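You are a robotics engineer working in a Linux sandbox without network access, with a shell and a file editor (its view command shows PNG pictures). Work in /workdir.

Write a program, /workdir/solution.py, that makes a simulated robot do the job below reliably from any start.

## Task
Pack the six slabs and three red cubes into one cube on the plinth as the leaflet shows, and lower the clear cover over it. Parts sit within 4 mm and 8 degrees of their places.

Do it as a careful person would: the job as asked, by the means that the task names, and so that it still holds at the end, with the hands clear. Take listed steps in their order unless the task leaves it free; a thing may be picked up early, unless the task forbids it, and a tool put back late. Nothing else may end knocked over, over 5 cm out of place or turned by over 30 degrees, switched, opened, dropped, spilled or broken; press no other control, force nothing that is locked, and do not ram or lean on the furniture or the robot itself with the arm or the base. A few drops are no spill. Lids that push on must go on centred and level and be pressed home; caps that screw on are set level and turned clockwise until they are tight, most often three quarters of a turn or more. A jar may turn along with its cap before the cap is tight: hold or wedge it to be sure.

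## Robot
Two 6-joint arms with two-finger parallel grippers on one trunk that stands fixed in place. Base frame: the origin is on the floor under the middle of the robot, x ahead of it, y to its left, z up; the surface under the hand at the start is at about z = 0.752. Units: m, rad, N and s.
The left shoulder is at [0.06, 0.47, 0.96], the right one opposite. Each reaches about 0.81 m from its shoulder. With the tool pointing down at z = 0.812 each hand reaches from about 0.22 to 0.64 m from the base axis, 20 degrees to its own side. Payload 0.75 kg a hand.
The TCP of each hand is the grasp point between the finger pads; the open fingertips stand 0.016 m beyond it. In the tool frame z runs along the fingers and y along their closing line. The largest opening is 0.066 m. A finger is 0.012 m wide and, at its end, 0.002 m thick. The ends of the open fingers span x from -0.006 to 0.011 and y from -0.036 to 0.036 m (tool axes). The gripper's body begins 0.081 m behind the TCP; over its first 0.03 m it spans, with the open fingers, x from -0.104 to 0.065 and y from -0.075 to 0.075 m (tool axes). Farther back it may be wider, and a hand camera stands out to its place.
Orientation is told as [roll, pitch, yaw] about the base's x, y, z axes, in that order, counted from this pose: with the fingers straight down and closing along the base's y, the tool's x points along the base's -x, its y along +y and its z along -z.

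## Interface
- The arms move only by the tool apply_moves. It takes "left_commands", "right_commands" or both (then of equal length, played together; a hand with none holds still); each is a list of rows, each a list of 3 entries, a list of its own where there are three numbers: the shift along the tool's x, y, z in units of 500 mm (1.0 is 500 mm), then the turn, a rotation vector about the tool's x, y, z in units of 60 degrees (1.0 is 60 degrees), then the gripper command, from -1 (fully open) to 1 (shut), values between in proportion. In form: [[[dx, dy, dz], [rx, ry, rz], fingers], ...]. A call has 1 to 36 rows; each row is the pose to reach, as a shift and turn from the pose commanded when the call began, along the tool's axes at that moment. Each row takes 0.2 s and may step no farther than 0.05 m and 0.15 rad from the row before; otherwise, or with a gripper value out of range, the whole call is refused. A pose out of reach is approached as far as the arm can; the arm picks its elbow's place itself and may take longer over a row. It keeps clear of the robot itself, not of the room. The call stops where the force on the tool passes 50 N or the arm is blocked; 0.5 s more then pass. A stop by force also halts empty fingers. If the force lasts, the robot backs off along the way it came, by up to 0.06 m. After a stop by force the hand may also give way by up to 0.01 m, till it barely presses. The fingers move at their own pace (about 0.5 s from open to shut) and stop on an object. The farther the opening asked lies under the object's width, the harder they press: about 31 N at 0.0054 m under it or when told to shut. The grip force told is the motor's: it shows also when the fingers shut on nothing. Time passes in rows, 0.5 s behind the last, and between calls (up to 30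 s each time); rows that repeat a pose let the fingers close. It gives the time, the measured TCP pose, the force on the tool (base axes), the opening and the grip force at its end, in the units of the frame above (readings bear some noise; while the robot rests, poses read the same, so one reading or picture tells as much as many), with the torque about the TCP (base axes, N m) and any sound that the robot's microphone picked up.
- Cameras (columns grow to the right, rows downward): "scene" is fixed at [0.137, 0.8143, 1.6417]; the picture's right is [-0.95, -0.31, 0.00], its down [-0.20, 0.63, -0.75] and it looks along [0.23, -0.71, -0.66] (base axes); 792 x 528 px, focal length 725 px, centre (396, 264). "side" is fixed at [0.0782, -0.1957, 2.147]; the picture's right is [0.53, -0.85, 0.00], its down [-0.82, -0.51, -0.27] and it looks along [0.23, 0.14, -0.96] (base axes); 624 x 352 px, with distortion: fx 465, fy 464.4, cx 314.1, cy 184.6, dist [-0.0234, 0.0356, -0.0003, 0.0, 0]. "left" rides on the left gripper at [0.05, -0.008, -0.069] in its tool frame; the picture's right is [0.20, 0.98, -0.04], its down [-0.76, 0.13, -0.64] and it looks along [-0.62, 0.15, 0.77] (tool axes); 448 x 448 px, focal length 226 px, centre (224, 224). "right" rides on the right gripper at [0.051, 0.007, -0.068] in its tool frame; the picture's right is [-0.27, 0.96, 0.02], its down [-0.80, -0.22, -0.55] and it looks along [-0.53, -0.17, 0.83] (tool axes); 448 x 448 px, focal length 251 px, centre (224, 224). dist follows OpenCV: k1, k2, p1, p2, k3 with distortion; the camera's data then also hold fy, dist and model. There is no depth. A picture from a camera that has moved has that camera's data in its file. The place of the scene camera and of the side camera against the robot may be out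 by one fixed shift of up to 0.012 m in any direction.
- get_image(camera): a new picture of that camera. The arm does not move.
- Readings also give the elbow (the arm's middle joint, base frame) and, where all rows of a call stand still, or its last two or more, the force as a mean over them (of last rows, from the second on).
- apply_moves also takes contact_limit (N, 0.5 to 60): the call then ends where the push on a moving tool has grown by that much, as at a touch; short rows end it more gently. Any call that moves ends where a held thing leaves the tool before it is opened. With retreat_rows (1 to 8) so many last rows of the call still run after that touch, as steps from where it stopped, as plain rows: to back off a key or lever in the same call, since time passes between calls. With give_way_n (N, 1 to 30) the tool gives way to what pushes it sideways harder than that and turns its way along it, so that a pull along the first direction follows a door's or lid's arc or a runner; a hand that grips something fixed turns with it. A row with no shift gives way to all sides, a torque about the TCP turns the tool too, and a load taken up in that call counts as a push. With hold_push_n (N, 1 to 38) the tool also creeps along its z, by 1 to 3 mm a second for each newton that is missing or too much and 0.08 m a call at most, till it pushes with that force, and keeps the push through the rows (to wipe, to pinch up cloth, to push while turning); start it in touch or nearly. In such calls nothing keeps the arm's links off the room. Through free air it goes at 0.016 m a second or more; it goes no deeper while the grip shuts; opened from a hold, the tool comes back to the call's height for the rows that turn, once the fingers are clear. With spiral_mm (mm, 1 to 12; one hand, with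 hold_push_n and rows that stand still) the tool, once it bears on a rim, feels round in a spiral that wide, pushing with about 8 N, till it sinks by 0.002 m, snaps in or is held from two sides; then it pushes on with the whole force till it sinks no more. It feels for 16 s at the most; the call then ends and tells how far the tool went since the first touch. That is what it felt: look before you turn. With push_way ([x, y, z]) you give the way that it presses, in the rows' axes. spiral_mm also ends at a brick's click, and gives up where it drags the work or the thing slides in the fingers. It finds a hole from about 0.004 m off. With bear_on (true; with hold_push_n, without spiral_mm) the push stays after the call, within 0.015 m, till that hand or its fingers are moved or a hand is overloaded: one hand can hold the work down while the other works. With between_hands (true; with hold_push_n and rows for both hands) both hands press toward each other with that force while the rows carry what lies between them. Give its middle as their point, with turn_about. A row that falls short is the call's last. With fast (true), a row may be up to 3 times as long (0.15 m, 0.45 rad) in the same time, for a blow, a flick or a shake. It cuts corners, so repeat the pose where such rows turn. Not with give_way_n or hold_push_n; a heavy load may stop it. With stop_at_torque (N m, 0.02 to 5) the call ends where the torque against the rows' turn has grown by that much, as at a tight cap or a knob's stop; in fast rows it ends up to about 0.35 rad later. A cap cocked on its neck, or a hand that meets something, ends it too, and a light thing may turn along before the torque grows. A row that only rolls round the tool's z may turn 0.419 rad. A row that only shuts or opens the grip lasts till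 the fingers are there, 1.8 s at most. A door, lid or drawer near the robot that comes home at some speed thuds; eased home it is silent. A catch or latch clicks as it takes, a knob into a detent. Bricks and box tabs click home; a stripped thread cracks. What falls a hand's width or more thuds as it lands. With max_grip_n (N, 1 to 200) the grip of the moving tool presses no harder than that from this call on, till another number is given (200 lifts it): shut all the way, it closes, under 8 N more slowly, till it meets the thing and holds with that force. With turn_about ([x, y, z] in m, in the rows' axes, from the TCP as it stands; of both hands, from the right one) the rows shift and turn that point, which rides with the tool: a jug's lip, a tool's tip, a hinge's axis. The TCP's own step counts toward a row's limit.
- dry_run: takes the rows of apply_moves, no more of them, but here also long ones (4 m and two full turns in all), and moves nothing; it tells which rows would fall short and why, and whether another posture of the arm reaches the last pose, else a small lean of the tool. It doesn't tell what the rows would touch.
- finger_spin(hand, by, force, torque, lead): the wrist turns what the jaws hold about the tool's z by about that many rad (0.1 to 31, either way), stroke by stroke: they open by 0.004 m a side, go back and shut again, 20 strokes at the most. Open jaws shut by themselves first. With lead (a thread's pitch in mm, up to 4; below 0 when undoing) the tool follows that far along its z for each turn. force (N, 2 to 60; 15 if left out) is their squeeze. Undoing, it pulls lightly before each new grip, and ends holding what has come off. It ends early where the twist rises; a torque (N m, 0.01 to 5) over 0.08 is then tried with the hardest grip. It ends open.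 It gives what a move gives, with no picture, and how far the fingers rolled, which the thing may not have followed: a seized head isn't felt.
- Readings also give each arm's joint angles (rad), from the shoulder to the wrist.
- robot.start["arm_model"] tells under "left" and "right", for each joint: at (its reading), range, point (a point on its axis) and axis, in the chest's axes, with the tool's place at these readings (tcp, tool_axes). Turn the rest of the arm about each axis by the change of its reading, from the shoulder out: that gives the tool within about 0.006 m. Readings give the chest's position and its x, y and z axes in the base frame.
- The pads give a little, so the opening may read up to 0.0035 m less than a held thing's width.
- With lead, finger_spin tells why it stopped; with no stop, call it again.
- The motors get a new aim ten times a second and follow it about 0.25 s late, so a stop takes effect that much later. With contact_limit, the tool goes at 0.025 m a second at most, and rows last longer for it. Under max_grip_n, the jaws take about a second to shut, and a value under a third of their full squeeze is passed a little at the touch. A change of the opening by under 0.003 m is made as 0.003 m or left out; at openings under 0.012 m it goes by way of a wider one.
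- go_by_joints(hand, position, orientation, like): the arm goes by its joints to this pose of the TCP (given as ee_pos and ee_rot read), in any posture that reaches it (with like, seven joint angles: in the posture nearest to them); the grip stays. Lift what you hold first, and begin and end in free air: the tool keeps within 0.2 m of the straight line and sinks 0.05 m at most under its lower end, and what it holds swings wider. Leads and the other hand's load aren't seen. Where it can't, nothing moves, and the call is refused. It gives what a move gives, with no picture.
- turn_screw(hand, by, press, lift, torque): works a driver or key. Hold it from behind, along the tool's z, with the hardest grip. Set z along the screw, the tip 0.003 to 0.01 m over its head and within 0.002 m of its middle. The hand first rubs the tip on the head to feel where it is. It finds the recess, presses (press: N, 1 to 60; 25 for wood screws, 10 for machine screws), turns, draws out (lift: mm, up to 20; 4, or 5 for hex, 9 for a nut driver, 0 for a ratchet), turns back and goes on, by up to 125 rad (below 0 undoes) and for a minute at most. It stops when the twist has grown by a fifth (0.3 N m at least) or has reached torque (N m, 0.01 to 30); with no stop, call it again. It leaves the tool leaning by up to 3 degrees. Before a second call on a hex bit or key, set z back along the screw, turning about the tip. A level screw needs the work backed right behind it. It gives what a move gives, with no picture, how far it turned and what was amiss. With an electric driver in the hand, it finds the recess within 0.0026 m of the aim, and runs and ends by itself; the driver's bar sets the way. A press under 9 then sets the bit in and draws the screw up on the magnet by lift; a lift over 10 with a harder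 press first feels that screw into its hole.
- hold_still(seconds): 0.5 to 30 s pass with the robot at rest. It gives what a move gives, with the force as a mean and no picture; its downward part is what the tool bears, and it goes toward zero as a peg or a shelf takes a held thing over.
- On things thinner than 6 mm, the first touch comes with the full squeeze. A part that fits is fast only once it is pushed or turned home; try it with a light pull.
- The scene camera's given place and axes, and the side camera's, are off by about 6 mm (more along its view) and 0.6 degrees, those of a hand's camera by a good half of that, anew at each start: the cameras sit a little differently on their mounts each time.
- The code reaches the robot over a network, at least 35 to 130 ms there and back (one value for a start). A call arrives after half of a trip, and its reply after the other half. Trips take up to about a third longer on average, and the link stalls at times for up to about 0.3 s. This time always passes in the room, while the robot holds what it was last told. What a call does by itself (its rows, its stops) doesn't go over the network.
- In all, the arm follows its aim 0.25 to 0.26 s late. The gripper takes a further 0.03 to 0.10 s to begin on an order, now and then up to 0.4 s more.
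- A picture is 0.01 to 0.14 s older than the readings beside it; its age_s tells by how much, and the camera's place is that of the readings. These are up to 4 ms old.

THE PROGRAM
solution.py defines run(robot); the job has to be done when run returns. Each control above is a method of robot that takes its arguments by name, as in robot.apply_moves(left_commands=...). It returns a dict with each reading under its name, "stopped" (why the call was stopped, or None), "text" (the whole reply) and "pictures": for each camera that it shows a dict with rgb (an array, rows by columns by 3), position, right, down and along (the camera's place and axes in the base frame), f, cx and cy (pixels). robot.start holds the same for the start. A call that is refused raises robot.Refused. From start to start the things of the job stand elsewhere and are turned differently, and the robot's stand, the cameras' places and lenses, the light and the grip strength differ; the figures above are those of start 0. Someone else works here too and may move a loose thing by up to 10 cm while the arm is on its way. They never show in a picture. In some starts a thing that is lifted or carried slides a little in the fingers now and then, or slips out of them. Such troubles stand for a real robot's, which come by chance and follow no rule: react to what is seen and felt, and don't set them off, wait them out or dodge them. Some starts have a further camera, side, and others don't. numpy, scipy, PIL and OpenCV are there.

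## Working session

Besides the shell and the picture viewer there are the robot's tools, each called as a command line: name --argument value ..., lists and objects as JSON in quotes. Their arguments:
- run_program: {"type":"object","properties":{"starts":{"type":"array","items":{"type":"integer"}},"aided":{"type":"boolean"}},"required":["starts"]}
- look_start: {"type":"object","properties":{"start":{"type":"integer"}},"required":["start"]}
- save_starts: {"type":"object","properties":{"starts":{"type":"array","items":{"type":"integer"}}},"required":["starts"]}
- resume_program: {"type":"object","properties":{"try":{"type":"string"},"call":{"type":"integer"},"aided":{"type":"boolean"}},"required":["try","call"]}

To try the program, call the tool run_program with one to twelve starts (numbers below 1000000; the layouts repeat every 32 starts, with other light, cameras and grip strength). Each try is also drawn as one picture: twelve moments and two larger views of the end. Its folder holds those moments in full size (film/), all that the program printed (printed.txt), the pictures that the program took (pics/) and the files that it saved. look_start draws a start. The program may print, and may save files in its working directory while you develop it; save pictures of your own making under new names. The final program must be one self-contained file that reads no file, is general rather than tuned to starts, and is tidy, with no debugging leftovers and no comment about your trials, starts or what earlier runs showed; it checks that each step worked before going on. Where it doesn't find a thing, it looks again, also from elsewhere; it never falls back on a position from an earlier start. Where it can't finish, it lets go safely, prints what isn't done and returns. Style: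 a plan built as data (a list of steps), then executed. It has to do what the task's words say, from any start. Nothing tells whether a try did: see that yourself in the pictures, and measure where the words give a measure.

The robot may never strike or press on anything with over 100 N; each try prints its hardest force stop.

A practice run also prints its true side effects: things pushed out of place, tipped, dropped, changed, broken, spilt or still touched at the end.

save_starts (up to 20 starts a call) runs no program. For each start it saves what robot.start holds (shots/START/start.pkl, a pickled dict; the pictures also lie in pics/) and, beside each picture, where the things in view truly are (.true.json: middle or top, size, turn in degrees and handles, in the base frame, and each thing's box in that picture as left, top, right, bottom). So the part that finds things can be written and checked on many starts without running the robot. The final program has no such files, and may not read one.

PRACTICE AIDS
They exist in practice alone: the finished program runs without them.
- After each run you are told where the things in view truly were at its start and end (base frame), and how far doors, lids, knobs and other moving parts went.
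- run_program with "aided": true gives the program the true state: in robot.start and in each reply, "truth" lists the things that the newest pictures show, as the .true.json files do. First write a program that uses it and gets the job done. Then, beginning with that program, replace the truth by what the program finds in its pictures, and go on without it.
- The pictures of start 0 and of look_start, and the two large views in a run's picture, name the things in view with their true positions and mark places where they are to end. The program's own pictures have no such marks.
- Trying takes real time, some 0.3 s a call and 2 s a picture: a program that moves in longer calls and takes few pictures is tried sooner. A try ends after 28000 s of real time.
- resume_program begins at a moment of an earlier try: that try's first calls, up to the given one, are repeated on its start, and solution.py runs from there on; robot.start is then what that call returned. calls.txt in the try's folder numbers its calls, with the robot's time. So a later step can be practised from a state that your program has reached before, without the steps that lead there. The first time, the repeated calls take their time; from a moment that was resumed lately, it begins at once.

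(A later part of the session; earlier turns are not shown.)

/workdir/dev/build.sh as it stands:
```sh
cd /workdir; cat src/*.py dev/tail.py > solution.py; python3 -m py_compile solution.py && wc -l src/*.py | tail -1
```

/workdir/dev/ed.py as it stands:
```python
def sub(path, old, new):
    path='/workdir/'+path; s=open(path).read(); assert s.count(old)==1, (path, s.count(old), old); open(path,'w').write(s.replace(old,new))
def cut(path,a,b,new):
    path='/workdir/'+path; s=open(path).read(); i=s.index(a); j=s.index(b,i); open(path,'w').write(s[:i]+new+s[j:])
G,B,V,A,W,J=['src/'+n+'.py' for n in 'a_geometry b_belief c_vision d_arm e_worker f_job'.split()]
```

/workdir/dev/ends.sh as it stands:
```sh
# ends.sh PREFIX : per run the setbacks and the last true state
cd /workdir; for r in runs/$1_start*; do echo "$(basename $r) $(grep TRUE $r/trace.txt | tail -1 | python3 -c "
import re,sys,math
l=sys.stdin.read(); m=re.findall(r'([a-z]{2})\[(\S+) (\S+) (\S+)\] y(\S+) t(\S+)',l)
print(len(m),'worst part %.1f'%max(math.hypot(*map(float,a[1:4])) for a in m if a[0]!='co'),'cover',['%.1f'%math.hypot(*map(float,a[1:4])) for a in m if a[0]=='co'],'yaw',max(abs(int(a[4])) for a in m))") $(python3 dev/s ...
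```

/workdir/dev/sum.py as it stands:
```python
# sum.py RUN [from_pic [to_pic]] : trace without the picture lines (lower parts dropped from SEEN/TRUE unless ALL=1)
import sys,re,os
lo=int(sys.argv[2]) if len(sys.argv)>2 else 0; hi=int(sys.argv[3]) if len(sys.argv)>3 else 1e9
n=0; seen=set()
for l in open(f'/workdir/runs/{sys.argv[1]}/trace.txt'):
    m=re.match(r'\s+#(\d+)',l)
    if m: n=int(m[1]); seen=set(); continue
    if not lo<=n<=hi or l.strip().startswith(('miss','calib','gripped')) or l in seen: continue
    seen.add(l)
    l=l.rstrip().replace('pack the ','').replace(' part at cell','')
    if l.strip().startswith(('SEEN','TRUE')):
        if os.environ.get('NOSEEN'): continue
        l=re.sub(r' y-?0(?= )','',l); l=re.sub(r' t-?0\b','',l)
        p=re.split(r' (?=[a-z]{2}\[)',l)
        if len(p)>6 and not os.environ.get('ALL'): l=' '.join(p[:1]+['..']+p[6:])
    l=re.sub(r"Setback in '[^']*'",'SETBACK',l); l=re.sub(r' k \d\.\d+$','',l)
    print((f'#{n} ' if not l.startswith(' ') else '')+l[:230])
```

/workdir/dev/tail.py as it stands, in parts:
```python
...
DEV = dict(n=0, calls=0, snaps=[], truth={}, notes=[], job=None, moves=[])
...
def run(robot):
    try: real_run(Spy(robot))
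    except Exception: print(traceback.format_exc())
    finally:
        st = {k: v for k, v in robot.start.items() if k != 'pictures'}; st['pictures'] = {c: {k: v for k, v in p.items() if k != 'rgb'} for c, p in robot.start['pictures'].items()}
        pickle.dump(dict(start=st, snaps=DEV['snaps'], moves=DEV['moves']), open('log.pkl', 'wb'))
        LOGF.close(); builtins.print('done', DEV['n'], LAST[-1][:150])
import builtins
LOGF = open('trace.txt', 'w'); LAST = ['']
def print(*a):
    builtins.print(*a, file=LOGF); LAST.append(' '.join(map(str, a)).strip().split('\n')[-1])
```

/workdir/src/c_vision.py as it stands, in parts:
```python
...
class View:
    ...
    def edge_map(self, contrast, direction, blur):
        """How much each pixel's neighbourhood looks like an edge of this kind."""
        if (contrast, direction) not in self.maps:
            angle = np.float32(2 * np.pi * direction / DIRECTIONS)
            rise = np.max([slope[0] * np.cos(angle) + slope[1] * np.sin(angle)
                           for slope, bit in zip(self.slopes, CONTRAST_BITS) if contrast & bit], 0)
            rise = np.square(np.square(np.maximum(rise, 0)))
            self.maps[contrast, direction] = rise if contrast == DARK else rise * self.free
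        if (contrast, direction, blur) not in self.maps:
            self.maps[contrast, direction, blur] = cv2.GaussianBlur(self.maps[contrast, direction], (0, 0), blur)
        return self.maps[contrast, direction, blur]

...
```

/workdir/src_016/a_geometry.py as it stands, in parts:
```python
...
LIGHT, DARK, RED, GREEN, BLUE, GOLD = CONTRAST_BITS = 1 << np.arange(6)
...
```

run_program --starts '[97,100,101,102,106,108,109,111,33,76]' --aided true

```text
start 97: the program ran to its end; ended at 838 s after 684 calls; force stops 0; side effects: none; picture: runs/016_start97/film.png
truly, at the start (base frame, m): cube puzzle plinth middle [0.482, -0.02, 0.761], turned 168.0 degrees; cream slab middle [0.437, -0.17, 0.772], turned -108.0 degrees; red cube middle [0.417, 0.141, 0.772], turned 27.0 degrees; red cube middle [0.392, 0.18, 0.761], turned -53.0 degrees; green slab middle [0.448, 0.209, 0.784], turned -40.0 degrees; blue slab middle [0.581, 0.243, 0.784], turned -143.0 degrees; cream slab middle [0.367, -0.282, 0.766], turned 136.0 degrees; green slab middle [0.551, 0.199, 0.784], turned 154.0 degrees; blue slab middle [0.502, 0.175, 0.784], turned -95.0 degrees; red cube middle [0.487, 0.105, 0.772], turned -83.0 degrees; clear cover middle [0.505, -0.207, 0.809], turned -109.0 degrees; purple parts board middle [0.487, -0.206, 0.755], turned -112.0 degrees; purple parts board middle [0.503, 0.175, 0.755], turned -99.0 degrees; ell-shaped cube piece middle [0.454, 0.342, 0.769], turned -115.0 degrees; cherry puzzle frame middle [0.512, -0.398, 0.784], turned -9.0 degrees; upper cherry bar middle [0.511, -0.402, 0.773], turned 36.0 degrees
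truly, at the end (base frame, m): cube puzzle plinth middle [0.446, -0.01, 0.761], turned 169.0 degrees; cream slab middle [0.456, -0.024, 0.78], turned 79.0 degrees; red cube middle [0.446, -0.01, 0.803], turned 169.0 degrees; red cube middle [0.473, 0.008, 0.826], turned 80.0 degrees; green slab middle [0.431, -0.03, 0.815], turned 169.0 degrees; blue slab middle [0.426, 0.006, 0.792], turned 170.0 degrees; cream slab middle [0.437, 0.004, 0.826], turned -10.0 degrees; green slab middle [0.462, 0.011, 0.792], turned 170.0 degrees; blue slab middle [0.467, -0.026, 0.815], turned -10.0 degrees; red cube middle [0.419, -0.029, 0.78], turned 79.0 degrees; clear cover middle [0.445, -0.01, 0.821], turned 170.0 degrees; small corner cube piece middle [0.445, 0.427, 0.759], turned -122.0 degrees; ell-shaped cube piece middle [0.454, 0.342, 0.769], turned -115.0 degrees; zigzag cube piece middle [0.457, 0.513, 0.759], turned -94.0 degrees; cherry puzzle frame middle [0.512, -0.398, 0.784], turned -9.0 degrees; code card middle [0.439, -0.556, 0.75], turned -84.0 degrees
done 246 The cube is packed and covered.

start 100: the program ran to its end; ended at 928 s after 620 calls; force stops 0; side effects: none; picture: runs/016_start100/film.png
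truly, at the start (base frame, m): cube puzzle plinth middle [0.454, 0.068, 0.755], turned 67.0 degrees; cream slab middle [0.422, -0.088, 0.765], turned 50.0 degrees; red cube middle [0.553, 0.284, 0.765], turned 8.0 degrees; red cube middle [0.492, 0.312, 0.765], turned 74.0 degrees; green slab middle [0.595, 0.271, 0.777], turned 105.0 degrees; blue slab middle [0.415, 0.254, 0.777], turned -3.0 degrees; cream slab middle [0.467, -0.157, 0.765], turned -117.0 degrees; green slab middle [0.596, 0.182, 0.777], turned -75.0 degrees; blue slab middle [0.509, 0.261, 0.777], turned -170.0 degrees; red cube middle [0.415, 0.199, 0.765], turned -65.0 degrees; clear cover middle [0.566, -0.164, 0.803], turned 97.0 degrees; purple parts board middle [0.519, -0.135, 0.748], turned -88.0 degrees; purple parts board middle [0.51, 0.238, 0.748], turned -103.0 degrees; ell-shaped cube piece middle [0.454, 0.403, 0.754], turned -58.0 degrees; left-screw cube piece middle [0.549, 0.366, 0.765], turned 22.0 degrees; small corner cube piece middle [0.421, 0.485, 0.754], turned -70.0 degrees
truly, at the end (base frame, m): cube puzzle plinth middle [0.423, 0.088, 0.755], turned 68.0 degrees; cream slab middle [0.43, 0.074, 0.774], turned 157.0 degrees; red cube middle [0.424, 0.089, 0.798], turned 158.0 degrees; red cube middle [0.455, 0.101, 0.821], turned -113.0 degrees; green slab middle [0.444, 0.106, 0.786], turned -22.0 degrees; blue slab middle [0.441, 0.069, 0.809], turned -23.0 degrees; cream slab middle [0.418, 0.104, 0.821], turned -23.0 degrees; green slab middle [0.405, 0.072, 0.809], turned 157.0 degrees; blue slab middle [0.407, 0.108, 0.786], turned -23.0 degrees; red cube middle [0.394, 0.076, 0.774], turned -23.0 degrees; clear cover middle [0.425, 0.089, 0.816], turned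 68.0 degrees; small corner cube piece middle [0.421, 0.485, 0.754], turned -70.0 degrees; ell-shaped cube piece middle [0.454, 0.403, 0.754], turned -58.0 degrees; zigzag cube piece middle [0.433, 0.577, 0.754], turned -104.0 degrees; code card middle [0.514, -0.491, 0.745], turned -80.0 degrees; left-screw cube piece middle [0.549, 0.366, 0.765], turned 22.0 degrees
truly, parts that move: timer dial turns from 0 (shut) to 355 (open) degrees: 0 at the start, 0 to 0 on the way, 0 at the end
done 205 The cube is packed and covered.

start 101: the program ran to its end; ended at 878 s after 619 calls; force stops 0; side effects: none; picture: runs/016_start101/film.png
truly, at the start (base frame, m): cube puzzle plinth middle [0.491, -0.054, 0.755], turned -13.0 degrees; cream slab middle [0.387, -0.199, 0.766], turned 81.0 degrees; red cube middle [0.387, 0.15, 0.766], turned -161.0 degrees; red cube middle [0.369, 0.097, 0.766], turned -58.0 degrees; green slab middle [0.553, 0.113, 0.777], turned 53.0 degrees; blue slab middle [0.455, 0.183, 0.777], turned -67.0 degrees; cream slab middle [0.387, -0.29, 0.766], turned 117.0 degrees; green slab middle [0.524, 0.042, 0.777], turned -24.0 degrees; blue slab middle [0.451, 0.123, 0.777], turned 5.0 degrees; red cube middle [0.452, 0.064, 0.766], turned 131.0 degrees; clear cover middle [0.511, -0.191, 0.803], turned 124.0 degrees; purple parts board middle [0.468, 0.116, 0.749], turned -101.0 degrees; ell-shaped cube piece middle [0.42, 0.288, 0.763], turned -98.0 degrees; purple parts board middle [0.464, -0.239, 0.749], turned -91.0 degrees; left-screw cube piece middle [0.492, 0.269, 0.762], turned 161.0 degrees; small corner cube piece middle [0.38, 0.378, 0.753], turned -103.0 degrees
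truly, at the end (base frame, m): cube puzzle plinth middle [0.463, -0.047, 0.755], turned -12.0 degrees; cream slab middle [0.472, -0.06, 0.774], turned -102.0 degrees; red cube middle [0.491, -0.03, 0.819], turned -102.0 degrees; red cube middle [0.464, -0.047, 0.797], turned 78.0 degrees; green slab middle [0.48, -0.027, 0.785], turned -12.0 degrees; blue slab middle [0.444, -0.031, 0.785], turned -12.0 degrees; cream slab middle [0.455, -0.033, 0.819], turned -102.0 degrees; green slab middle [0.448, -0.066, 0.808], turned -12.0 degrees; blue slab middle [0.484, -0.063, 0.808], turned 168.0 degrees; red cube middle [0.437, -0.065, 0.774], turned -12.0 degrees; clear cover middle [0.465, -0.048, 0.814], turned -12.0 degrees; zigzag cube piece middle [0.392, 0.443, 0.754], turned -45.0 degrees; small corner cube piece middle [0.38, 0.378, 0.753], turned -103.0 degrees; teal small triangle middle [0.369, 0.558, 0.748], turned -78.0 degrees; tee-shaped cube piece middle [0.471, 0.472, 0.754], turned -34.0 degrees; ell-shaped cube piece middle [0.42, 0.288, 0.763], turned -98.0 degrees
done 209 The cube is packed and covered.

start 102: the program ran to its end; ended at 911 s after 629 calls; force stops 0; side effects: none; picture: runs/016_start102/film.png
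truly, at the start (base frame, m): 
truly, at the end (base frame, m): 
done 212 The cube is packed and covered.

start 106: the program did not end by itself; ended at 153 s after 93 calls; force stops 0; side effects: the hand isn't clear of cube flat1; picture: runs/016_start106/film.png
truly, at the start (base frame, m): cube puzzle plinth middle [0.442, -0.015, 0.763], turned -48.0 degrees; cream slab middle [0.428, -0.148, 0.774], turned -179.0 degrees; red cube middle [0.461, 0.233, 0.774], turned 138.0 degrees; red cube middle [0.43, 0.175, 0.774], turned -75.0 degrees; green slab middle [0.613, 0.197, 0.785], turned -17.0 degrees; blue slab middle [0.538, 0.221, 0.785], turned -145.0 degrees; cream slab middle [0.384, -0.24, 0.769], turned -152.0 degrees; green slab middle [0.5, 0.13, 0.785], turned 43.0 degrees; blue slab middle [0.551, 0.082, 0.785], turned 77.0 degrees; red cube middle [0.585, 0.152, 0.774], turned 147.0 degrees; clear cover middle [0.542, -0.209, 0.81], turned -54.0 degrees; purple parts board middle [0.509, -0.195, 0.757], turned -92.0 degrees; yellow square middle [0.512, 0.69, 0.756], turned -56.0 degrees; purple small triangle middle [0.522, 0.765, 0.756], turned -16.0 degrees; teal small triangle middle [0.502, 0.615, 0.756], turned -86.0 degrees; cherry puzzle frame middle [0.515, -0.4, 0.788], turned -12.0 degrees
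truly, at the end (base frame, m): cube puzzle plinth middle [0.354, 0.017, 0.763], turned -48.0 degrees; cream slab middle [0.428, -0.148, 0.774], turned -179.0 degrees; red cube middle [0.461, 0.233, 0.774], turned 138.0 degrees; red cube middle [0.43, 0.175, 0.774], turned -75.0 degrees; green slab middle [0.613, 0.197, 0.785], turned -17.0 degrees; blue slab middle [0.538, 0.221, 0.785], turned -145.0 degrees; cream slab middle [0.384, -0.24, 0.769], turned -152.0 degrees; green slab middle [0.5, 0.13, 0.785], turned 43.0 degrees; blue slab middle [0.551, 0.082, 0.785], turned 77.0 degrees; red cube middle [0.585, 0.152, 0.774], turned 147.0 degrees; clear cover middle [0.542, -0.209, 0.81], turned -54.0 degrees; purple parts board middle [0.509, -0.195, 0.757], turned -92.0 degrees; cherry puzzle frame middle [0.515, -0.4, 0.788], turned -12.0 degrees; upper cherry bar middle [0.514, -0.404, 0.776], turned 33.0 degrees; lower cherry bar middle [0.514, -0.404, 0.776], turned -57.0 degrees; small corner cube piece middle [0.502, 0.42, 0.761], turned -75.0 degrees

start 108: the program ran to its end; ended at 914 s after 663 calls; force stops 0; side effects: none; picture: runs/016_start108/film.png
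truly, at the start (base frame, m): cube puzzle plinth middle [0.404, -0.031, 0.754], turned 2.0 degrees; cream slab middle [0.398, -0.191, 0.765], turned 161.0 degrees; red cube middle [0.427, 0.197, 0.765], turned 37.0 degrees; red cube middle [0.436, 0.14, 0.765], turned -80.0 degrees; green slab middle [0.6, 0.206, 0.776], turned -66.0 degrees; blue slab middle [0.509, 0.212, 0.776], turned 17.0 degrees; cream slab middle [0.367, -0.259, 0.765], turned -121.0 degrees; green slab middle [0.576, 0.137, 0.776], turned -160.0 degrees; blue slab middle [0.488, 0.131, 0.776], turned 83.0 degrees; red cube middle [0.476, 0.092, 0.765], turned 93.0 degrees; clear cover middle [0.517, -0.188, 0.801], turned 152.0 degrees; purple parts board middle [0.493, 0.16, 0.748], turned -105.0 degrees; ell-shaped cube piece middle [0.454, 0.325, 0.753], turned -118.0 degrees; left-screw cube piece middle [0.529, 0.286, 0.762], turned 57.0 degrees; small corner cube piece middle [0.431, 0.409, 0.764], turned 129.0 degrees; three-way cube piece middle [0.603, 0.312, 0.762], turned -113.0 degrees
truly, at the end (base frame, m): cube puzzle plinth middle [0.403, -0.03, 0.754], turned 2.0 degrees; cream slab middle [0.393, -0.02, 0.818], turned 2.0 degrees; red cube middle [0.427, -0.008, 0.818], turned -88.0 degrees; red cube middle [0.404, -0.031, 0.795], turned 91.0 degrees; green slab middle [0.414, -0.008, 0.784], turned -178.0 degrees; blue slab middle [0.38, -0.02, 0.784], turned -178.0 degrees; cream slab middle [0.415, -0.042, 0.773], turned 92.0 degrees; green slab middle [0.395, -0.054, 0.807], turned -178.0 degrees; blue slab middle [0.428, -0.042, 0.807], turned -178.0 degrees; red cube middle [0.381, -0.054, 0.773], turned -178.0 degrees; clear cover middle [0.405, -0.03, 0.813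], turned 2.0 degrees; cherry puzzle frame middle [0.471, -0.424, 0.778], turned -12.0 degrees; small corner cube piece middle [0.431, 0.409, 0.764], turned 129.0 degrees; upper cherry bar middle [0.47, -0.428, 0.767], turned 33.0 degrees; lower cherry bar middle [0.47, -0.428, 0.767], turned -57.0 degrees; zigzag cube piece middle [0.449, 0.495, 0.753], turned -82.0 degrees
done 229 The cube is packed and covered.

start 109: the program ran to its end; ended at 928 s after 649 calls; force stops 0; side effects: none; picture: runs/016_start109/film.png
truly, at the start (base frame, m): 
truly, at the end (base frame, m): 
done 214 The cube is packed and covered.

start 111: the program ran to its end; ended at 967 s after 711 calls; force stops 0; side effects: none; picture: runs/016_start111/film.png
truly, at the start (base frame, m): 
truly, at the end (base frame, m): 
truly, parts that move: sliding lid of the secret box slides from 0 (shut) to 71 (open) mm: 0 at the start, 0 to 0 on the way, 0 at the end
done 243 The cube is packed and covered.

start 33: the program ran to its end; ended at 848 s after 656 calls; force stops 0; side effects: none; picture: runs/016_start33/film.png
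truly, at the start (base frame, m): cube puzzle plinth middle [0.482, -0.02, 0.761], turned 168.0 degrees; cream slab middle [0.437, -0.171, 0.772], turned -108.0 degrees; red cube middle [0.417, 0.141, 0.772], turned 27.0 degrees; red cube middle [0.392, 0.18, 0.761], turned -53.0 degrees; green slab middle [0.448, 0.209, 0.784], turned -40.0 degrees; blue slab middle [0.581, 0.243, 0.784], turned -143.0 degrees; cream slab middle [0.368, -0.281, 0.767], turned 137.0 degrees; green slab middle [0.551, 0.199, 0.784], turned 154.0 degrees; blue slab middle [0.502, 0.175, 0.784], turned -95.0 degrees; red cube middle [0.487, 0.105, 0.772], turned -83.0 degrees; clear cover middle [0.505, -0.207, 0.809], turned -109.0 degrees; purple parts board middle [0.503, 0.175, 0.755], turned -99.0 degrees; ell-shaped cube piece middle [0.454, 0.342, 0.769], turned -116.0 degrees; purple parts board middle [0.487, -0.207, 0.755], turned -112.0 degrees; left-screw cube piece middle [0.547, 0.322, 0.768], turned 117.0 degrees; small corner cube piece middle [0.445, 0.427, 0.759], turned -122.0 degrees
truly, at the end (base frame, m): cube puzzle plinth middle [0.472, -0.015, 0.761], turned 168.0 degrees; cream slab middle [0.481, -0.028, 0.78], turned 78.0 degrees; red cube middle [0.472, -0.014, 0.803], turned -102.0 degrees; red cube middle [0.5, 0.006, 0.826], turned 78.0 degrees; green slab middle [0.457, -0.034, 0.815], turned 168.0 degrees; blue slab middle [0.452, 0.002, 0.792], turned 168.0 degrees; cream slab middle [0.464, 0.0, 0.826], turned -12.0 degrees; green slab middle [0.488, 0.006, 0.792], turned 168.0 degrees; blue slab middle [0.493, -0.03, 0.815], turned -12.0 degrees; red cube middle [0.445, -0.032, 0.78], turned 78.0 degrees; clear cover middle [0.471, -0.013,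 0.821], turned -101.0 degrees; small corner cube piece middle [0.445, 0.427, 0.759], turned -122.0 degrees; ell-shaped cube piece middle [0.454, 0.342, 0.769], turned -116.0 degrees; zigzag cube piece middle [0.457, 0.513, 0.759], turned -94.0 degrees; cherry puzzle frame middle [0.511, -0.398, 0.784], turned -9.0 degrees; code card middle [0.439, -0.556, 0.75], turned -84.0 degrees
done 227 The cube is packed and covered.

start 76: the program ran to its end; ended at 844 s after 579 calls; force stops 0; side effects: none; picture: runs/016_start76/film.png
truly, at the start (base frame, m): cube puzzle plinth middle [0.404, -0.031, 0.754], turned 2.0 degrees; cream slab middle [0.398, -0.191, 0.765], turned 161.0 degrees; red cube middle [0.427, 0.198, 0.765], turned 37.0 degrees; red cube middle [0.436, 0.14, 0.765], turned -80.0 degrees; green slab middle [0.6, 0.206, 0.776], turned -66.0 degrees; blue slab middle [0.509, 0.213, 0.776], turned 17.0 degrees; cream slab middle [0.367, -0.259, 0.765], turned -120.0 degrees; green slab middle [0.576, 0.137, 0.776], turned -160.0 degrees; blue slab middle [0.488, 0.131, 0.776], turned 83.0 degrees; red cube middle [0.476, 0.092, 0.765], turned 93.0 degrees; clear cover middle [0.517, -0.188, 0.801], turned 152.0 degrees; purple parts board middle [0.46, -0.226, 0.748], turned -104.0 degrees; purple parts board middle [0.492, 0.16, 0.748], turned -105.0 degrees; ell-shaped cube piece middle [0.454, 0.326, 0.753], turned -118.0 degrees; left-screw cube piece middle [0.529, 0.286, 0.762], turned 57.0 degrees; cherry puzzle frame middle [0.471, -0.424, 0.778], turned -12.0 degrees
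truly, at the end (base frame, m): cube puzzle plinth middle [0.405, -0.034, 0.754], turned 2.0 degrees; cream slab middle [0.417, -0.046, 0.773], turned 2.0 degrees; red cube middle [0.427, -0.012, 0.818], turned -178.0 degrees; green slab middle [0.416, -0.012, 0.784], turned -178.0 degrees; blue slab middle [0.382, -0.025, 0.784], turned -178.0 degrees; cream slab middle [0.394, -0.024, 0.818], turned 92.0 degrees; green slab middle [0.395, -0.058, 0.807], turned -178.0 degrees; blue slab middle [0.428, -0.045, 0.807], turned -178.0 degrees; red cube middle [0.384, -0.059, 0.773], turned -178.0 degrees; clear cover middle [0.404, -0.033, 0.813], turned 92.0 degrees; cherry puzzle frame middle [0.471, -0.424, 0.778], turned -12.0 degrees; small corner cube piece middle [0.431, 0.409, 0.764], turned 129.0 degrees; upper cherry bar middle [0.47, -0.428, 0.767], turned 33.0 degrees; lower cherry bar middle [0.47, -0.428, 0.767], turned -57.0 degrees; zigzag cube piece middle [0.449, 0.495, 0.753], turned -82.0 degrees; code card middle [0.391, -0.579, 0.744], turned -87.0 degrees
done 198 The cube is packed and covered.
```

```bash
cd /workdir; ls -la runs/016_start106 runs/016_start108 | head -40; cat runs/016_start106/printed.txt | tail; tail -5 runs/016_start106/calls.txt | cut -c1-300; tail -12 runs/016_start106/trace.txt | cut -c1-200
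```

```text
runs/016_start106:
total 1660
drwxr-xr-x  4 agent agent    4096 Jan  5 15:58 .
drwxr-xr-x 94 agent agent    4096 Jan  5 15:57 ..
-rw-r--r--  1 agent agent    2017 Jan  1  1970 calls.txt
drwxr-xr-x  2 agent agent    4096 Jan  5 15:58 film
-rw-r--r--  1 agent agent 1574200 Jan  1  1970 film.png
drwxr-xr-x  2 agent agent    4096 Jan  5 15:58 pics
-rw-r--r--  1 agent agent       0 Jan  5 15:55 printed.txt
-rw-r--r--  1 agent agent  100327 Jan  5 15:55 solution.py
-rw-r--r--  1 agent agent       0 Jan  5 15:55 trace.txt

runs/016_start108:
total 116256
drwxr-xr-x  4 agent agent      4096 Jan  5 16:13 .
drwxr-xr-x 94 agent agent      4096 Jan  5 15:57 ..
-rw-r--r--  1 agent agent     15313 Jan  1  1970 calls.txt
drwxr-xr-x  2 agent agent      4096 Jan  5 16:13 film
-rw-r--r--  1 agent agent   1615960 Jan  1  1970 film.png
-rw-r--r--  1 agent agent 117233187 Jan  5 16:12 log.pkl
drwxr-xr-x  2 agent agent     20480 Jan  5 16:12 pics
-rw-r--r--  1 agent agent        41 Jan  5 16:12 printed.txt
-rw-r--r--  1 agent agent    100327 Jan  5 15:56 solution.py
-rw-r--r--  1 agent agent     31936 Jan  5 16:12 trace.txt
89 149.9 s apply_moves
90 149.9 s get_image
91 151.4 s apply_moves
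92 152.8 s apply_moves
93 152.8 s get_image
```

```bash
cd /workdir && bash dev/ends.sh 016 2>&1 | grep -v -e Trace -e File -e Error
```

```text
016_start100 10 worst part 1.8 cover ['2.3'] yaw 1 
016_start101 10 worst part 1.3 cover ['2.3'] yaw 0 
016_start102 9 worst part 1.6 cover [] yaw 1 #23 the cream thing is no longer where it was;
    print(len(m),'worst part %.1f'%max(math.hypot(*map(float,a[1:4])) for a in m if a[0]!='co'),'cover',['%.1f'%math.hypot(*map(float,a[1:4])) for a in m if a[0]=='co'],'yaw',max(abs(int(a[4])) for a in m))
                                   ~~~^^^^^^^^^^^^^^^^^^^^^^^^^^^^^^^^^^^^^^^^^^^^^^^^^^^^^^^^^
016_start106  
016_start108 10 worst part 2.7 cover ['2.0'] yaw 1 #93 the work is not where it was;
016_start109 10 worst part 2.4 cover ['0.3'] yaw 1 
016_start111 10 worst part 4.2 cover ['2.3'] yaw 0 
016_start33 10 worst part 3.3 cover ['2.3'] yaw 1 
016_start76 10 worst part 1.8 cover ['1.4'] yaw 0 
016_start97 10 worst part 1.0 cover ['1.1'] yaw 1 
```

```bash
cd /workdir && free -m; cat /sys/fs/cgroup/memory.max /sys/fs/cgroup/memory.events /sys/fs/cgroup/memory.peak 2>/dev/null; df -h /workdir /tmp | cat; du -sh runs; dmesg 2>/dev/null | tail -3; ls -la --time-style=full-iso runs/016_start106/pics | tail -4; cat runs/016_start106/pics/$(ls runs/016_start106/pics | grep json | tail -1) | head -c 600; ps aux | head -20
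```

```text
               total        used        free      shared  buff/cache   available
Mem:            3983         389        2820          13        1028        3594
Swap:              0           0           0
Filesystem      Size  Used Avail Use% Mounted on
/dev/vda        252G   16G   66G  19% /
/dev/vda        252G   16G   66G  19% /
14G	runs
-rw-r--r-- 1 agent agent    200 1970-01-01 00:00:00.000000000 +0000 110_right.json
-rw-r--r-- 1 agent agent 219859 1970-01-01 00:00:00.000000000 +0000 110_right.png
-rw-r--r-- 1 agent agent    202 1970-01-01 00:00:00.000000000 +0000 114_right.json
-rw-r--r-- 1 agent agent 216271 1970-01-01 00:00:00.000000000 +0000 114_right.png
{"position": [0.4232, -0.2149, 0.8821], "right": [0.1101, -0.9938, 0.0165], "down": [-0.8395, -0.0841, 0.5368], "along": [-0.5321, -0.073, -0.8435], "f": 241.4, "cx": 224.0, "cy": 224.0, "age_s": 0.022}USER       PID %CPU %MEM    VSZ   RSS TTY      STAT START   TIME COMMAND
root         1  0.4  0.3  66032 14240 ?        S<Ll 07:40   2:14 /process_api --firecracker-init --addr 0.0.0.0:2024 --max-ws-buffer-size 32768 --block-local-connections --log-vsock-port 5002 --control-vsock-port 5001 --listen-vsock-port 2024 --tcp-readiness-only --auth-required
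root         2  0.0  0.0      0     0 ?        S    07:40   0:00 [kthreadd]
root         3  0.0  0.0      0     0 ?        S    07:40   0:00 [pool_workqueue_release]
root         4  0.0  0.0      0     0 ?        I<   07:40   0:00 [kworker/R-rcu_gp]
root         5  0.0  0.0      0     0 ?        I<   07:40   0:00 [kworker/R-sync_wq]
root         6  0.0  0.0      0     0 ?        I<   07:40   0:00 [kworker/R-kvfree_rcu_reclaim]
root         7  0.0  0.0      0     0 ?        I<   07:40   0:00 [kworker/R-slub_flushwq]
root         8  0.0  0.0      0     0 ?        I<   07:40   0:00 [kworker/R-netns]
root        10  0.0  0.0      0     0 ?        I<   07:40   0:00 [kworker/0:0H-kblockd]
root        13  0.0  0.0      0     0 ?        I<   07:40   0:00 [kworker/R-mm_percpu_wq]
root        14  0.0  0.0      0     0 ?        S    07:40   0:00 [ksoftirqd/0]
root        15  0.0  0.0      0     0 ?        I    07:40   0:02 [rcu_preempt]
root        16  0.0  0.0      0     0 ?        S    07:40   0:00 [rcu_exp_par_gp_kthread_worker/0]
root        17  0.0  0.0      0     0 ?        S    07:40   0:00 [rcu_exp_gp_kthread_worker]
root        18  0.0  0.0      0     0 ?        S    07:40   0:00 [migration/0]
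root        19  0.0  0.0      0     0 ?        I<   07:40   0:00 [kworker/R-vmap_drain]
root        20  0.0  0.0      0     0 ?        I<   07:40   0:00 [kworker/R-vmap_drain_helpers]
root        21  0.0  0.0      0     0 ?        S    07:40   0:00 [cpuhp/0]
root        22  0.0  0.0      0     0 ?        S    07:40   0:00 [cpuhp/1]
```

```bash
cd /workdir/dev && python3 - <<'EOF'
from ed import *
sub(V,'''            rise = np.square(np.square(np.maximum(rise, 0)))
            self.maps[contrast, direction] = rise if contrast == DARK else rise * self.free
''','''            rise = np.square(np.square(np.maximum(rise, 0))) * (1 if contrast == DARK else self.free)
            self.maps[contrast, direction] = np.uint8(255 * rise)
''')
sub('dev/tail.py',"LOGF = open('trace.txt', 'w')","import faulthandler, resource; LOGF = open('trace.txt', 'w', buffering=1); faulthandler.enable(LOGF)")
sub('dev/tail.py',"builtins.print('done', DEV['n'],","builtins.print('done', DEV['n'], '%dMB' % (resource.getrusage(0).ru_maxrss / 1024),")
EOF
OPENBLAS_NUM_THREADS=1 python3 t_mem.py | grep kept; cd ..; python3 dev/sum.py 016_start111 130 | cut -c1-250;  python3 dev/sum.py 016_start33 160 | cut -c1-250
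```

```text
1 kept 83 peak 116 MB 367.15234375
2 kept 81 peak 121 MB 380.6015625
3 kept 57 peak 105 MB 401.0234375
8 kept 44 peak 58 MB 401.0234375
22 kept 25 peak 47 MB 401.0234375
24 kept 25 peak 47 MB 401.0234375
200 kept 28 peak 48 MB 401.0234375
stretches kept 0 peak 67 MB 401.0234375
route kept 0 peak 38 MB 401.0234375
   hold green 0.96>0.99 [-0.1 -0.6  0.3  0.4  1.2 -0.1]
  SEEN [353.8 10.6] .. cr[0.2 -0.9 0.7] gr[0.0 -0.9 -0.0] y-1
  TRUE [352.0 8.0] .. cr[1.2 -2.2 -0.2] gr[0.9 -1.3 -0.5]
#140 STEP blue (2, 0, 1) call 426
  grip left blue [394.8 209.5 780.0] lean 10 10 w [50.5 64.5] cost 0.5
   hold blue 0.99>0.99 [-0.3 -0.4  0.   0.1  0.3 -0.2]
  SEEN [353.9 10.4] .. cr[0.1 -0.9 0.7] gr[-0.4 -1.4 -0.0] y-1 bl[0.9 -0.0 0.2]
  TRUE [352.0 8.0] .. cr[1.2 -2.1 -0.2] gr[0.9 -1.3 -0.4] bl[2.0 -0.3 -0.4]
#154 STEP red (2, 2, 2) call 462
  grip left red [352.5 291.1 758.1] lean 0 -0 w [25.0 39.0] cost 0.0
   hold red 1.00>1.00 [-0.1 -0.7  0.3  0.5  0.5 -0.4]
  SEEN [353.9 10.3] .. cr[-0.1 -0.7 0.8] gr[-0.5 -1.1 0.0] y-1 bl[0.8 -0.4 0.4] y-1 re[0.8 -0.1 -0.3] y1
  TRUE [352.0 8.0] .. cr[1.2 -2.1 -0.2] gr[0.9 -1.3 -0.4] bl[1.7 -1.3 -0.4] y-1 re[1.3 -0.9 -0.2] y1
#167 STEP lower the cover over the cube call 497
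  grip right cover [564.2 -170.3 793.1] lean 10 10 w [25.0 39.0] cost 0.4
   hold cover 0.86>0.86 [-0.3 -1.5 -0.3  0.  -0.2 -0. ]
   hold cover 0.88>0.88 [-0. -0. -0. -0. -0.  0.]
  SEEN [354.2 10.6] .. cr[-0.8 -1.0 0.8] gr[-0.8 -0.1 0.2] bl[-0.6 -1.2 0.1] re[-1.2 -1.7 0.8] co[0.0 -0.5 0.4] t1
  TRUE [352.0 8.0] .. cr[1.2 -2.1 -0.2] gr[0.9 -1.3 -0.4] bl[1.7 -1.3 -0.4] y-1 re[1.3 -0.9 -0.2] y1
#213 STEP push the plinth back to where it stood call 596
   shove right cover [58.5 17.4 -0. ] 4.999987938863964 0.012 [ 39.3  15.5 -90.6]
  SEEN [402.2 28.7] .. cr[0.2 -0.8 0.8] gr[-0.1 -0.0 0.2] bl[0.1 -0.4 0.1] re[-0.5 -1.1 0.8] co[1.9 -1.7 0.2]
  TRUE [352.0 8.0] .. cr[1.2 -2.1 -0.2] gr[0.9 -1.3 -0.4] bl[1.7 -1.3 -0.4] y-1 re[1.3 -0.9 -0.2] y1
#217 STEP push the plinth back to where it stood call 613
   shove right cover [56.5 22.9 -0. ] 1.6418969482681616 0.012 [ 38.7  16.9 -90.6]
  SEEN [451.0 49.5] .. cr[0.8 -0.3 0.8] gr[0.4 0.6 0.3] bl[0.8 -0.3 0.1] re[-0.1 -0.8 0.8] co[2.3 -1.5 0.1]
  TRUE [352.0 8.0] .. cr[1.2 -2.1 -0.2] gr[0.9 -1.3 -0.4] bl[1.7 -1.3 -0.4] y-1 re[1.3 -0.9 -0.2] y1
#221 STEP push the plinth back to where it stood call 631
   shove left cover [ 10.1 -22.8  -0. ] -0.2882249847937906 0.038 [ 13.7 -31.3 -94. ]
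  SEEN [457.8 32.7] .. cr[1.0 -0.6 0.8] gr[0.7 -0.2 0.3] bl[0.6 -0.8 0.2] re[-0.0 -1.7 0.8] co[2.4 -1.2 0.1] t1
  TRUE [456.0 30.0] .. cr[0.9 -2.3 -0.2] gr[1.0 -2.1 -0.4] bl[0.6 -2.7 -0.4] re[1.4 -3.2 -0.2] co[3.3 -2.5 -0.4]
#225 STEP push the plinth back to where it stood call 649
   shove left cover [39.3 17.3 -0. ] -0.12569477017171876 0.012 [ 38.8  16.7 -90.6]
  SEEN [482.5 44.2] .. cr[0.9 -1.4 0.8] gr[0.9 -1.2 0.2] bl[0.6 -2.0 0.2] re[0.0 -2.3 0.9] co[2.5 -1.8 0.1] t1
  TRUE [482.0 41.0] .. cr[0.7 -2.5 -0.2] gr[0.6 -2.0 -0.4] bl[0.5 -3.1 -0.4] re[1.0 -2.7 -0.2] co[2.0 -3.0 -0.4]
#229 STEP push the plinth back to where it stood call 666
   shove left cover [  9.5 -23.1  -0. ] 1.2675884231609547 0.038 [ 13.7 -31.3 -94. ]
  SEEN [487.6 30.8] .. cr[1.2 -1.7 0.8] gr[1.3 -1.7 0.2] bl[1.0 -2.0 0.2] re[0.3 -2.6 0.9] co[2.7 -2.0 0.1] t1
  TRUE [487.0 28.0] .. cr[0.5 -3.2 -0.2] gr[0.6 -3.1 -0.4] bl[0.6 -2.7 -0.4] re[0.4 -2.8 -0.2] co[2.0 -3.0 -0.4]
#233 STEP centre the cover call 683
  grip left cover [491.1 30.1 808.5] lean 18 18 w [25.0 39.0] cost 0.6
   hold cover 1.00>1.00 [ 0.2 -0.1 -0.7 -0.4 -0.1  0.1]
  SEEN [488.2 31.1] .. cr[1.9 -1.3 0.8] gr[1.9 -1.8 0.2] y1 bl[2.1 -2.2 0.2] y1 re[1.3 -2.7 0.9] co[1.5 -0.9 0.4] t1
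  TRUE [487.0 28.0] .. cr[2.7 -3.1 -0.2] gr[1.9 -2.5 -0.4] bl[2.4 -3.4 -0.4] re[2.7 -2.7 -0.2] co[1.5 -1.7 -0.4]
#243 The cube is packed and covered.
  SEEN [352.1 12.2] .. cr[-1.7 0.2 0.7] y1 gr[-0.8 0.4 0.6] bl[-0.5 0.2 0.3] re[1.3 0.2 0.2] y-1
  TRUE [350.0 9.0] .. cr[-0.8 0.8 -0.7] y1 gr[0.7 0.9 -0.1] bl[0.1 0.9 -0.1] re[2.8 0.8 -0.7] y-1
#160 STEP square up the cube call 465
   shove left cream [ 1.5 -0.4 -0. ] -1.1408140008325085 0.015 [ 55.5 -13.8 -82. ]
  SEEN [352.5 12.0] .. cr[-0.1 0.2 0.7] y1 gr[-0.3 0.6 0.6] bl[-0.3 0.3 0.3] y1 re[1.9 -0.1 0.6] y2
  TRUE [350.0 9.0] .. cr[1.2 1.3 -0.7] gr[0.7 0.9 -0.1] bl[1.1 1.2 -0.1] re[2.8 0.8 -0.7] y-1
#165 STEP square up the cube call 484
#165 STEP lower the cover over the cube call 484
  grip right cover [508.9 -204.0 800.2] lean 10 -10 w [22.8 36.8] cost 0.4
   hold cover 0.89>0.89 [-0.3 -0.7 -0.  -0.1 -0.4 -0. ]
  SEEN [352.8 11.9] .. cr[0.1 -0.2 0.8] gr[-0.4 0.4 0.7] bl[-0.4 0.6 0.4] y1 re[1.2 -0.1 0.6] t1 co[0.8 0.6 0.0]
  TRUE [350.0 9.0] .. cr[0.4 0.1 -0.7] gr[0.9 -0.1 -0.1] bl[0.3 -0.1 -0.1] re[3.0 -0.2 -0.7] co[1.9 0.5 -0.5]
#188 STEP push the plinth back to where it stood call 537
   shove right cover [ 59.1 -15.    0. ] 3.1169520058281406 0.012 [ 41.5  -8.  -90.6]
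  SEEN [398.6 3.1] .. cr[0.7 -0.1 0.7] gr[0.3 0.3 0.7] bl[-0.3 0.6 0.4] re[-0.4 -0.0 0.7] t1 co[1.8 0.2 0.1]
  TRUE [396.0 0.0] .. cr[1.3 -0.4 -0.7] gr[0.9 -0.3 -0.1] bl[1.5 0.1 -0.1] re[0.9 -0.2 -0.7] co[3.1 -0.4 -0.5]
#192 STEP push the plinth back to where it stood call 554
   shove right cover [ 60. -11.   0.] -0.7084071028343603 0.012 [ 41.5  -8.1 -90.6]
  SEEN [446.5 -5.6] .. cr[0.9 0.0 0.8] gr[0.5 0.5 0.7] bl[-0.0 0.7 0.5] re[0.1 -0.0 0.8] t1 co[2.2 0.2 0.1]
  TRUE [444.0 -9.0] .. cr[1.3 -0.4 -0.7] gr[1.9 -0.1 -0.1] bl[1.5 0.1 -0.1] re[0.9 -0.2 -0.7] co[3.1 -0.4 -0.5]
#197 STEP centre the cover call 574
  grip right cover [448.5 -6.0 813.1] lean 18 18 w [22.8 36.8] cost 0.4
   hold cover 0.98>0.98 [-0.2 -0.7 -0.2  0.1 -0.1 -0. ]
  SEEN [446.1 -5.6] .. cr[0.8 0.3 0.7] gr[0.6 0.9 0.7] bl[-0.0 0.4 0.4] re[0.1 -0.0 1.0] t1 co[-0.3 1.3 0.3] y-1
  TRUE [444.0 -9.0] .. cr[1.3 -0.4 -0.7] gr[0.9 -0.3 -0.1] bl[1.5 0.1 -0.1] re[0.9 -0.2 -0.7] co[0.0 0.0 -0.5]
#211 STEP push the plinth back to where it stood call 608
   shove right cover [42.3 -7.8  0. ] -0.7476701082340466 0.012 [ 41.4  -8.5 -90.6]
  SEEN [473.6 -10.5] .. cr[1.0 -0.0 0.7] gr[0.7 0.5 0.7] bl[0.1 0.5 0.4] y-1 re[0.4 -0.3 1.0] t1 co[2.3 1.2 0.1]
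  TRUE [472.0 -15.0] .. cr[-0.1 0.2 -0.7] gr[1.1 0.5 -0.1] bl[0.7 0.3 -0.1] re[0.5 0.2 -0.7] co[1.7 1.4 -0.5]
#215 STEP centre the cover call 625
  grip right cover [476.0 -10.1 813.3] lean 18 18 w [22.8 36.8] cost 0.5
   hold cover 0.94>0.94 [ 0.5 -0.6  0.1  0.3 -0.4 -0.1]
  SEEN [473.2 -9.8] .. cr[0.9 0.9 0.7] gr[0.7 -0.1 0.7] bl[0.1 0.2 0.4] re[0.4 1.4 1.0] t1 co[-0.5 0.8 -0.1] t1
  TRUE [472.0 -15.0] .. cr[0.6 1.4 -0.7] gr[0.9 1.5 -0.1] bl[0.5 1.3 -0.1] re[-0.2 3.2 -0.7] co[-1.4 1.7 -0.5] y1
#227 The cube is packed and covered.
```

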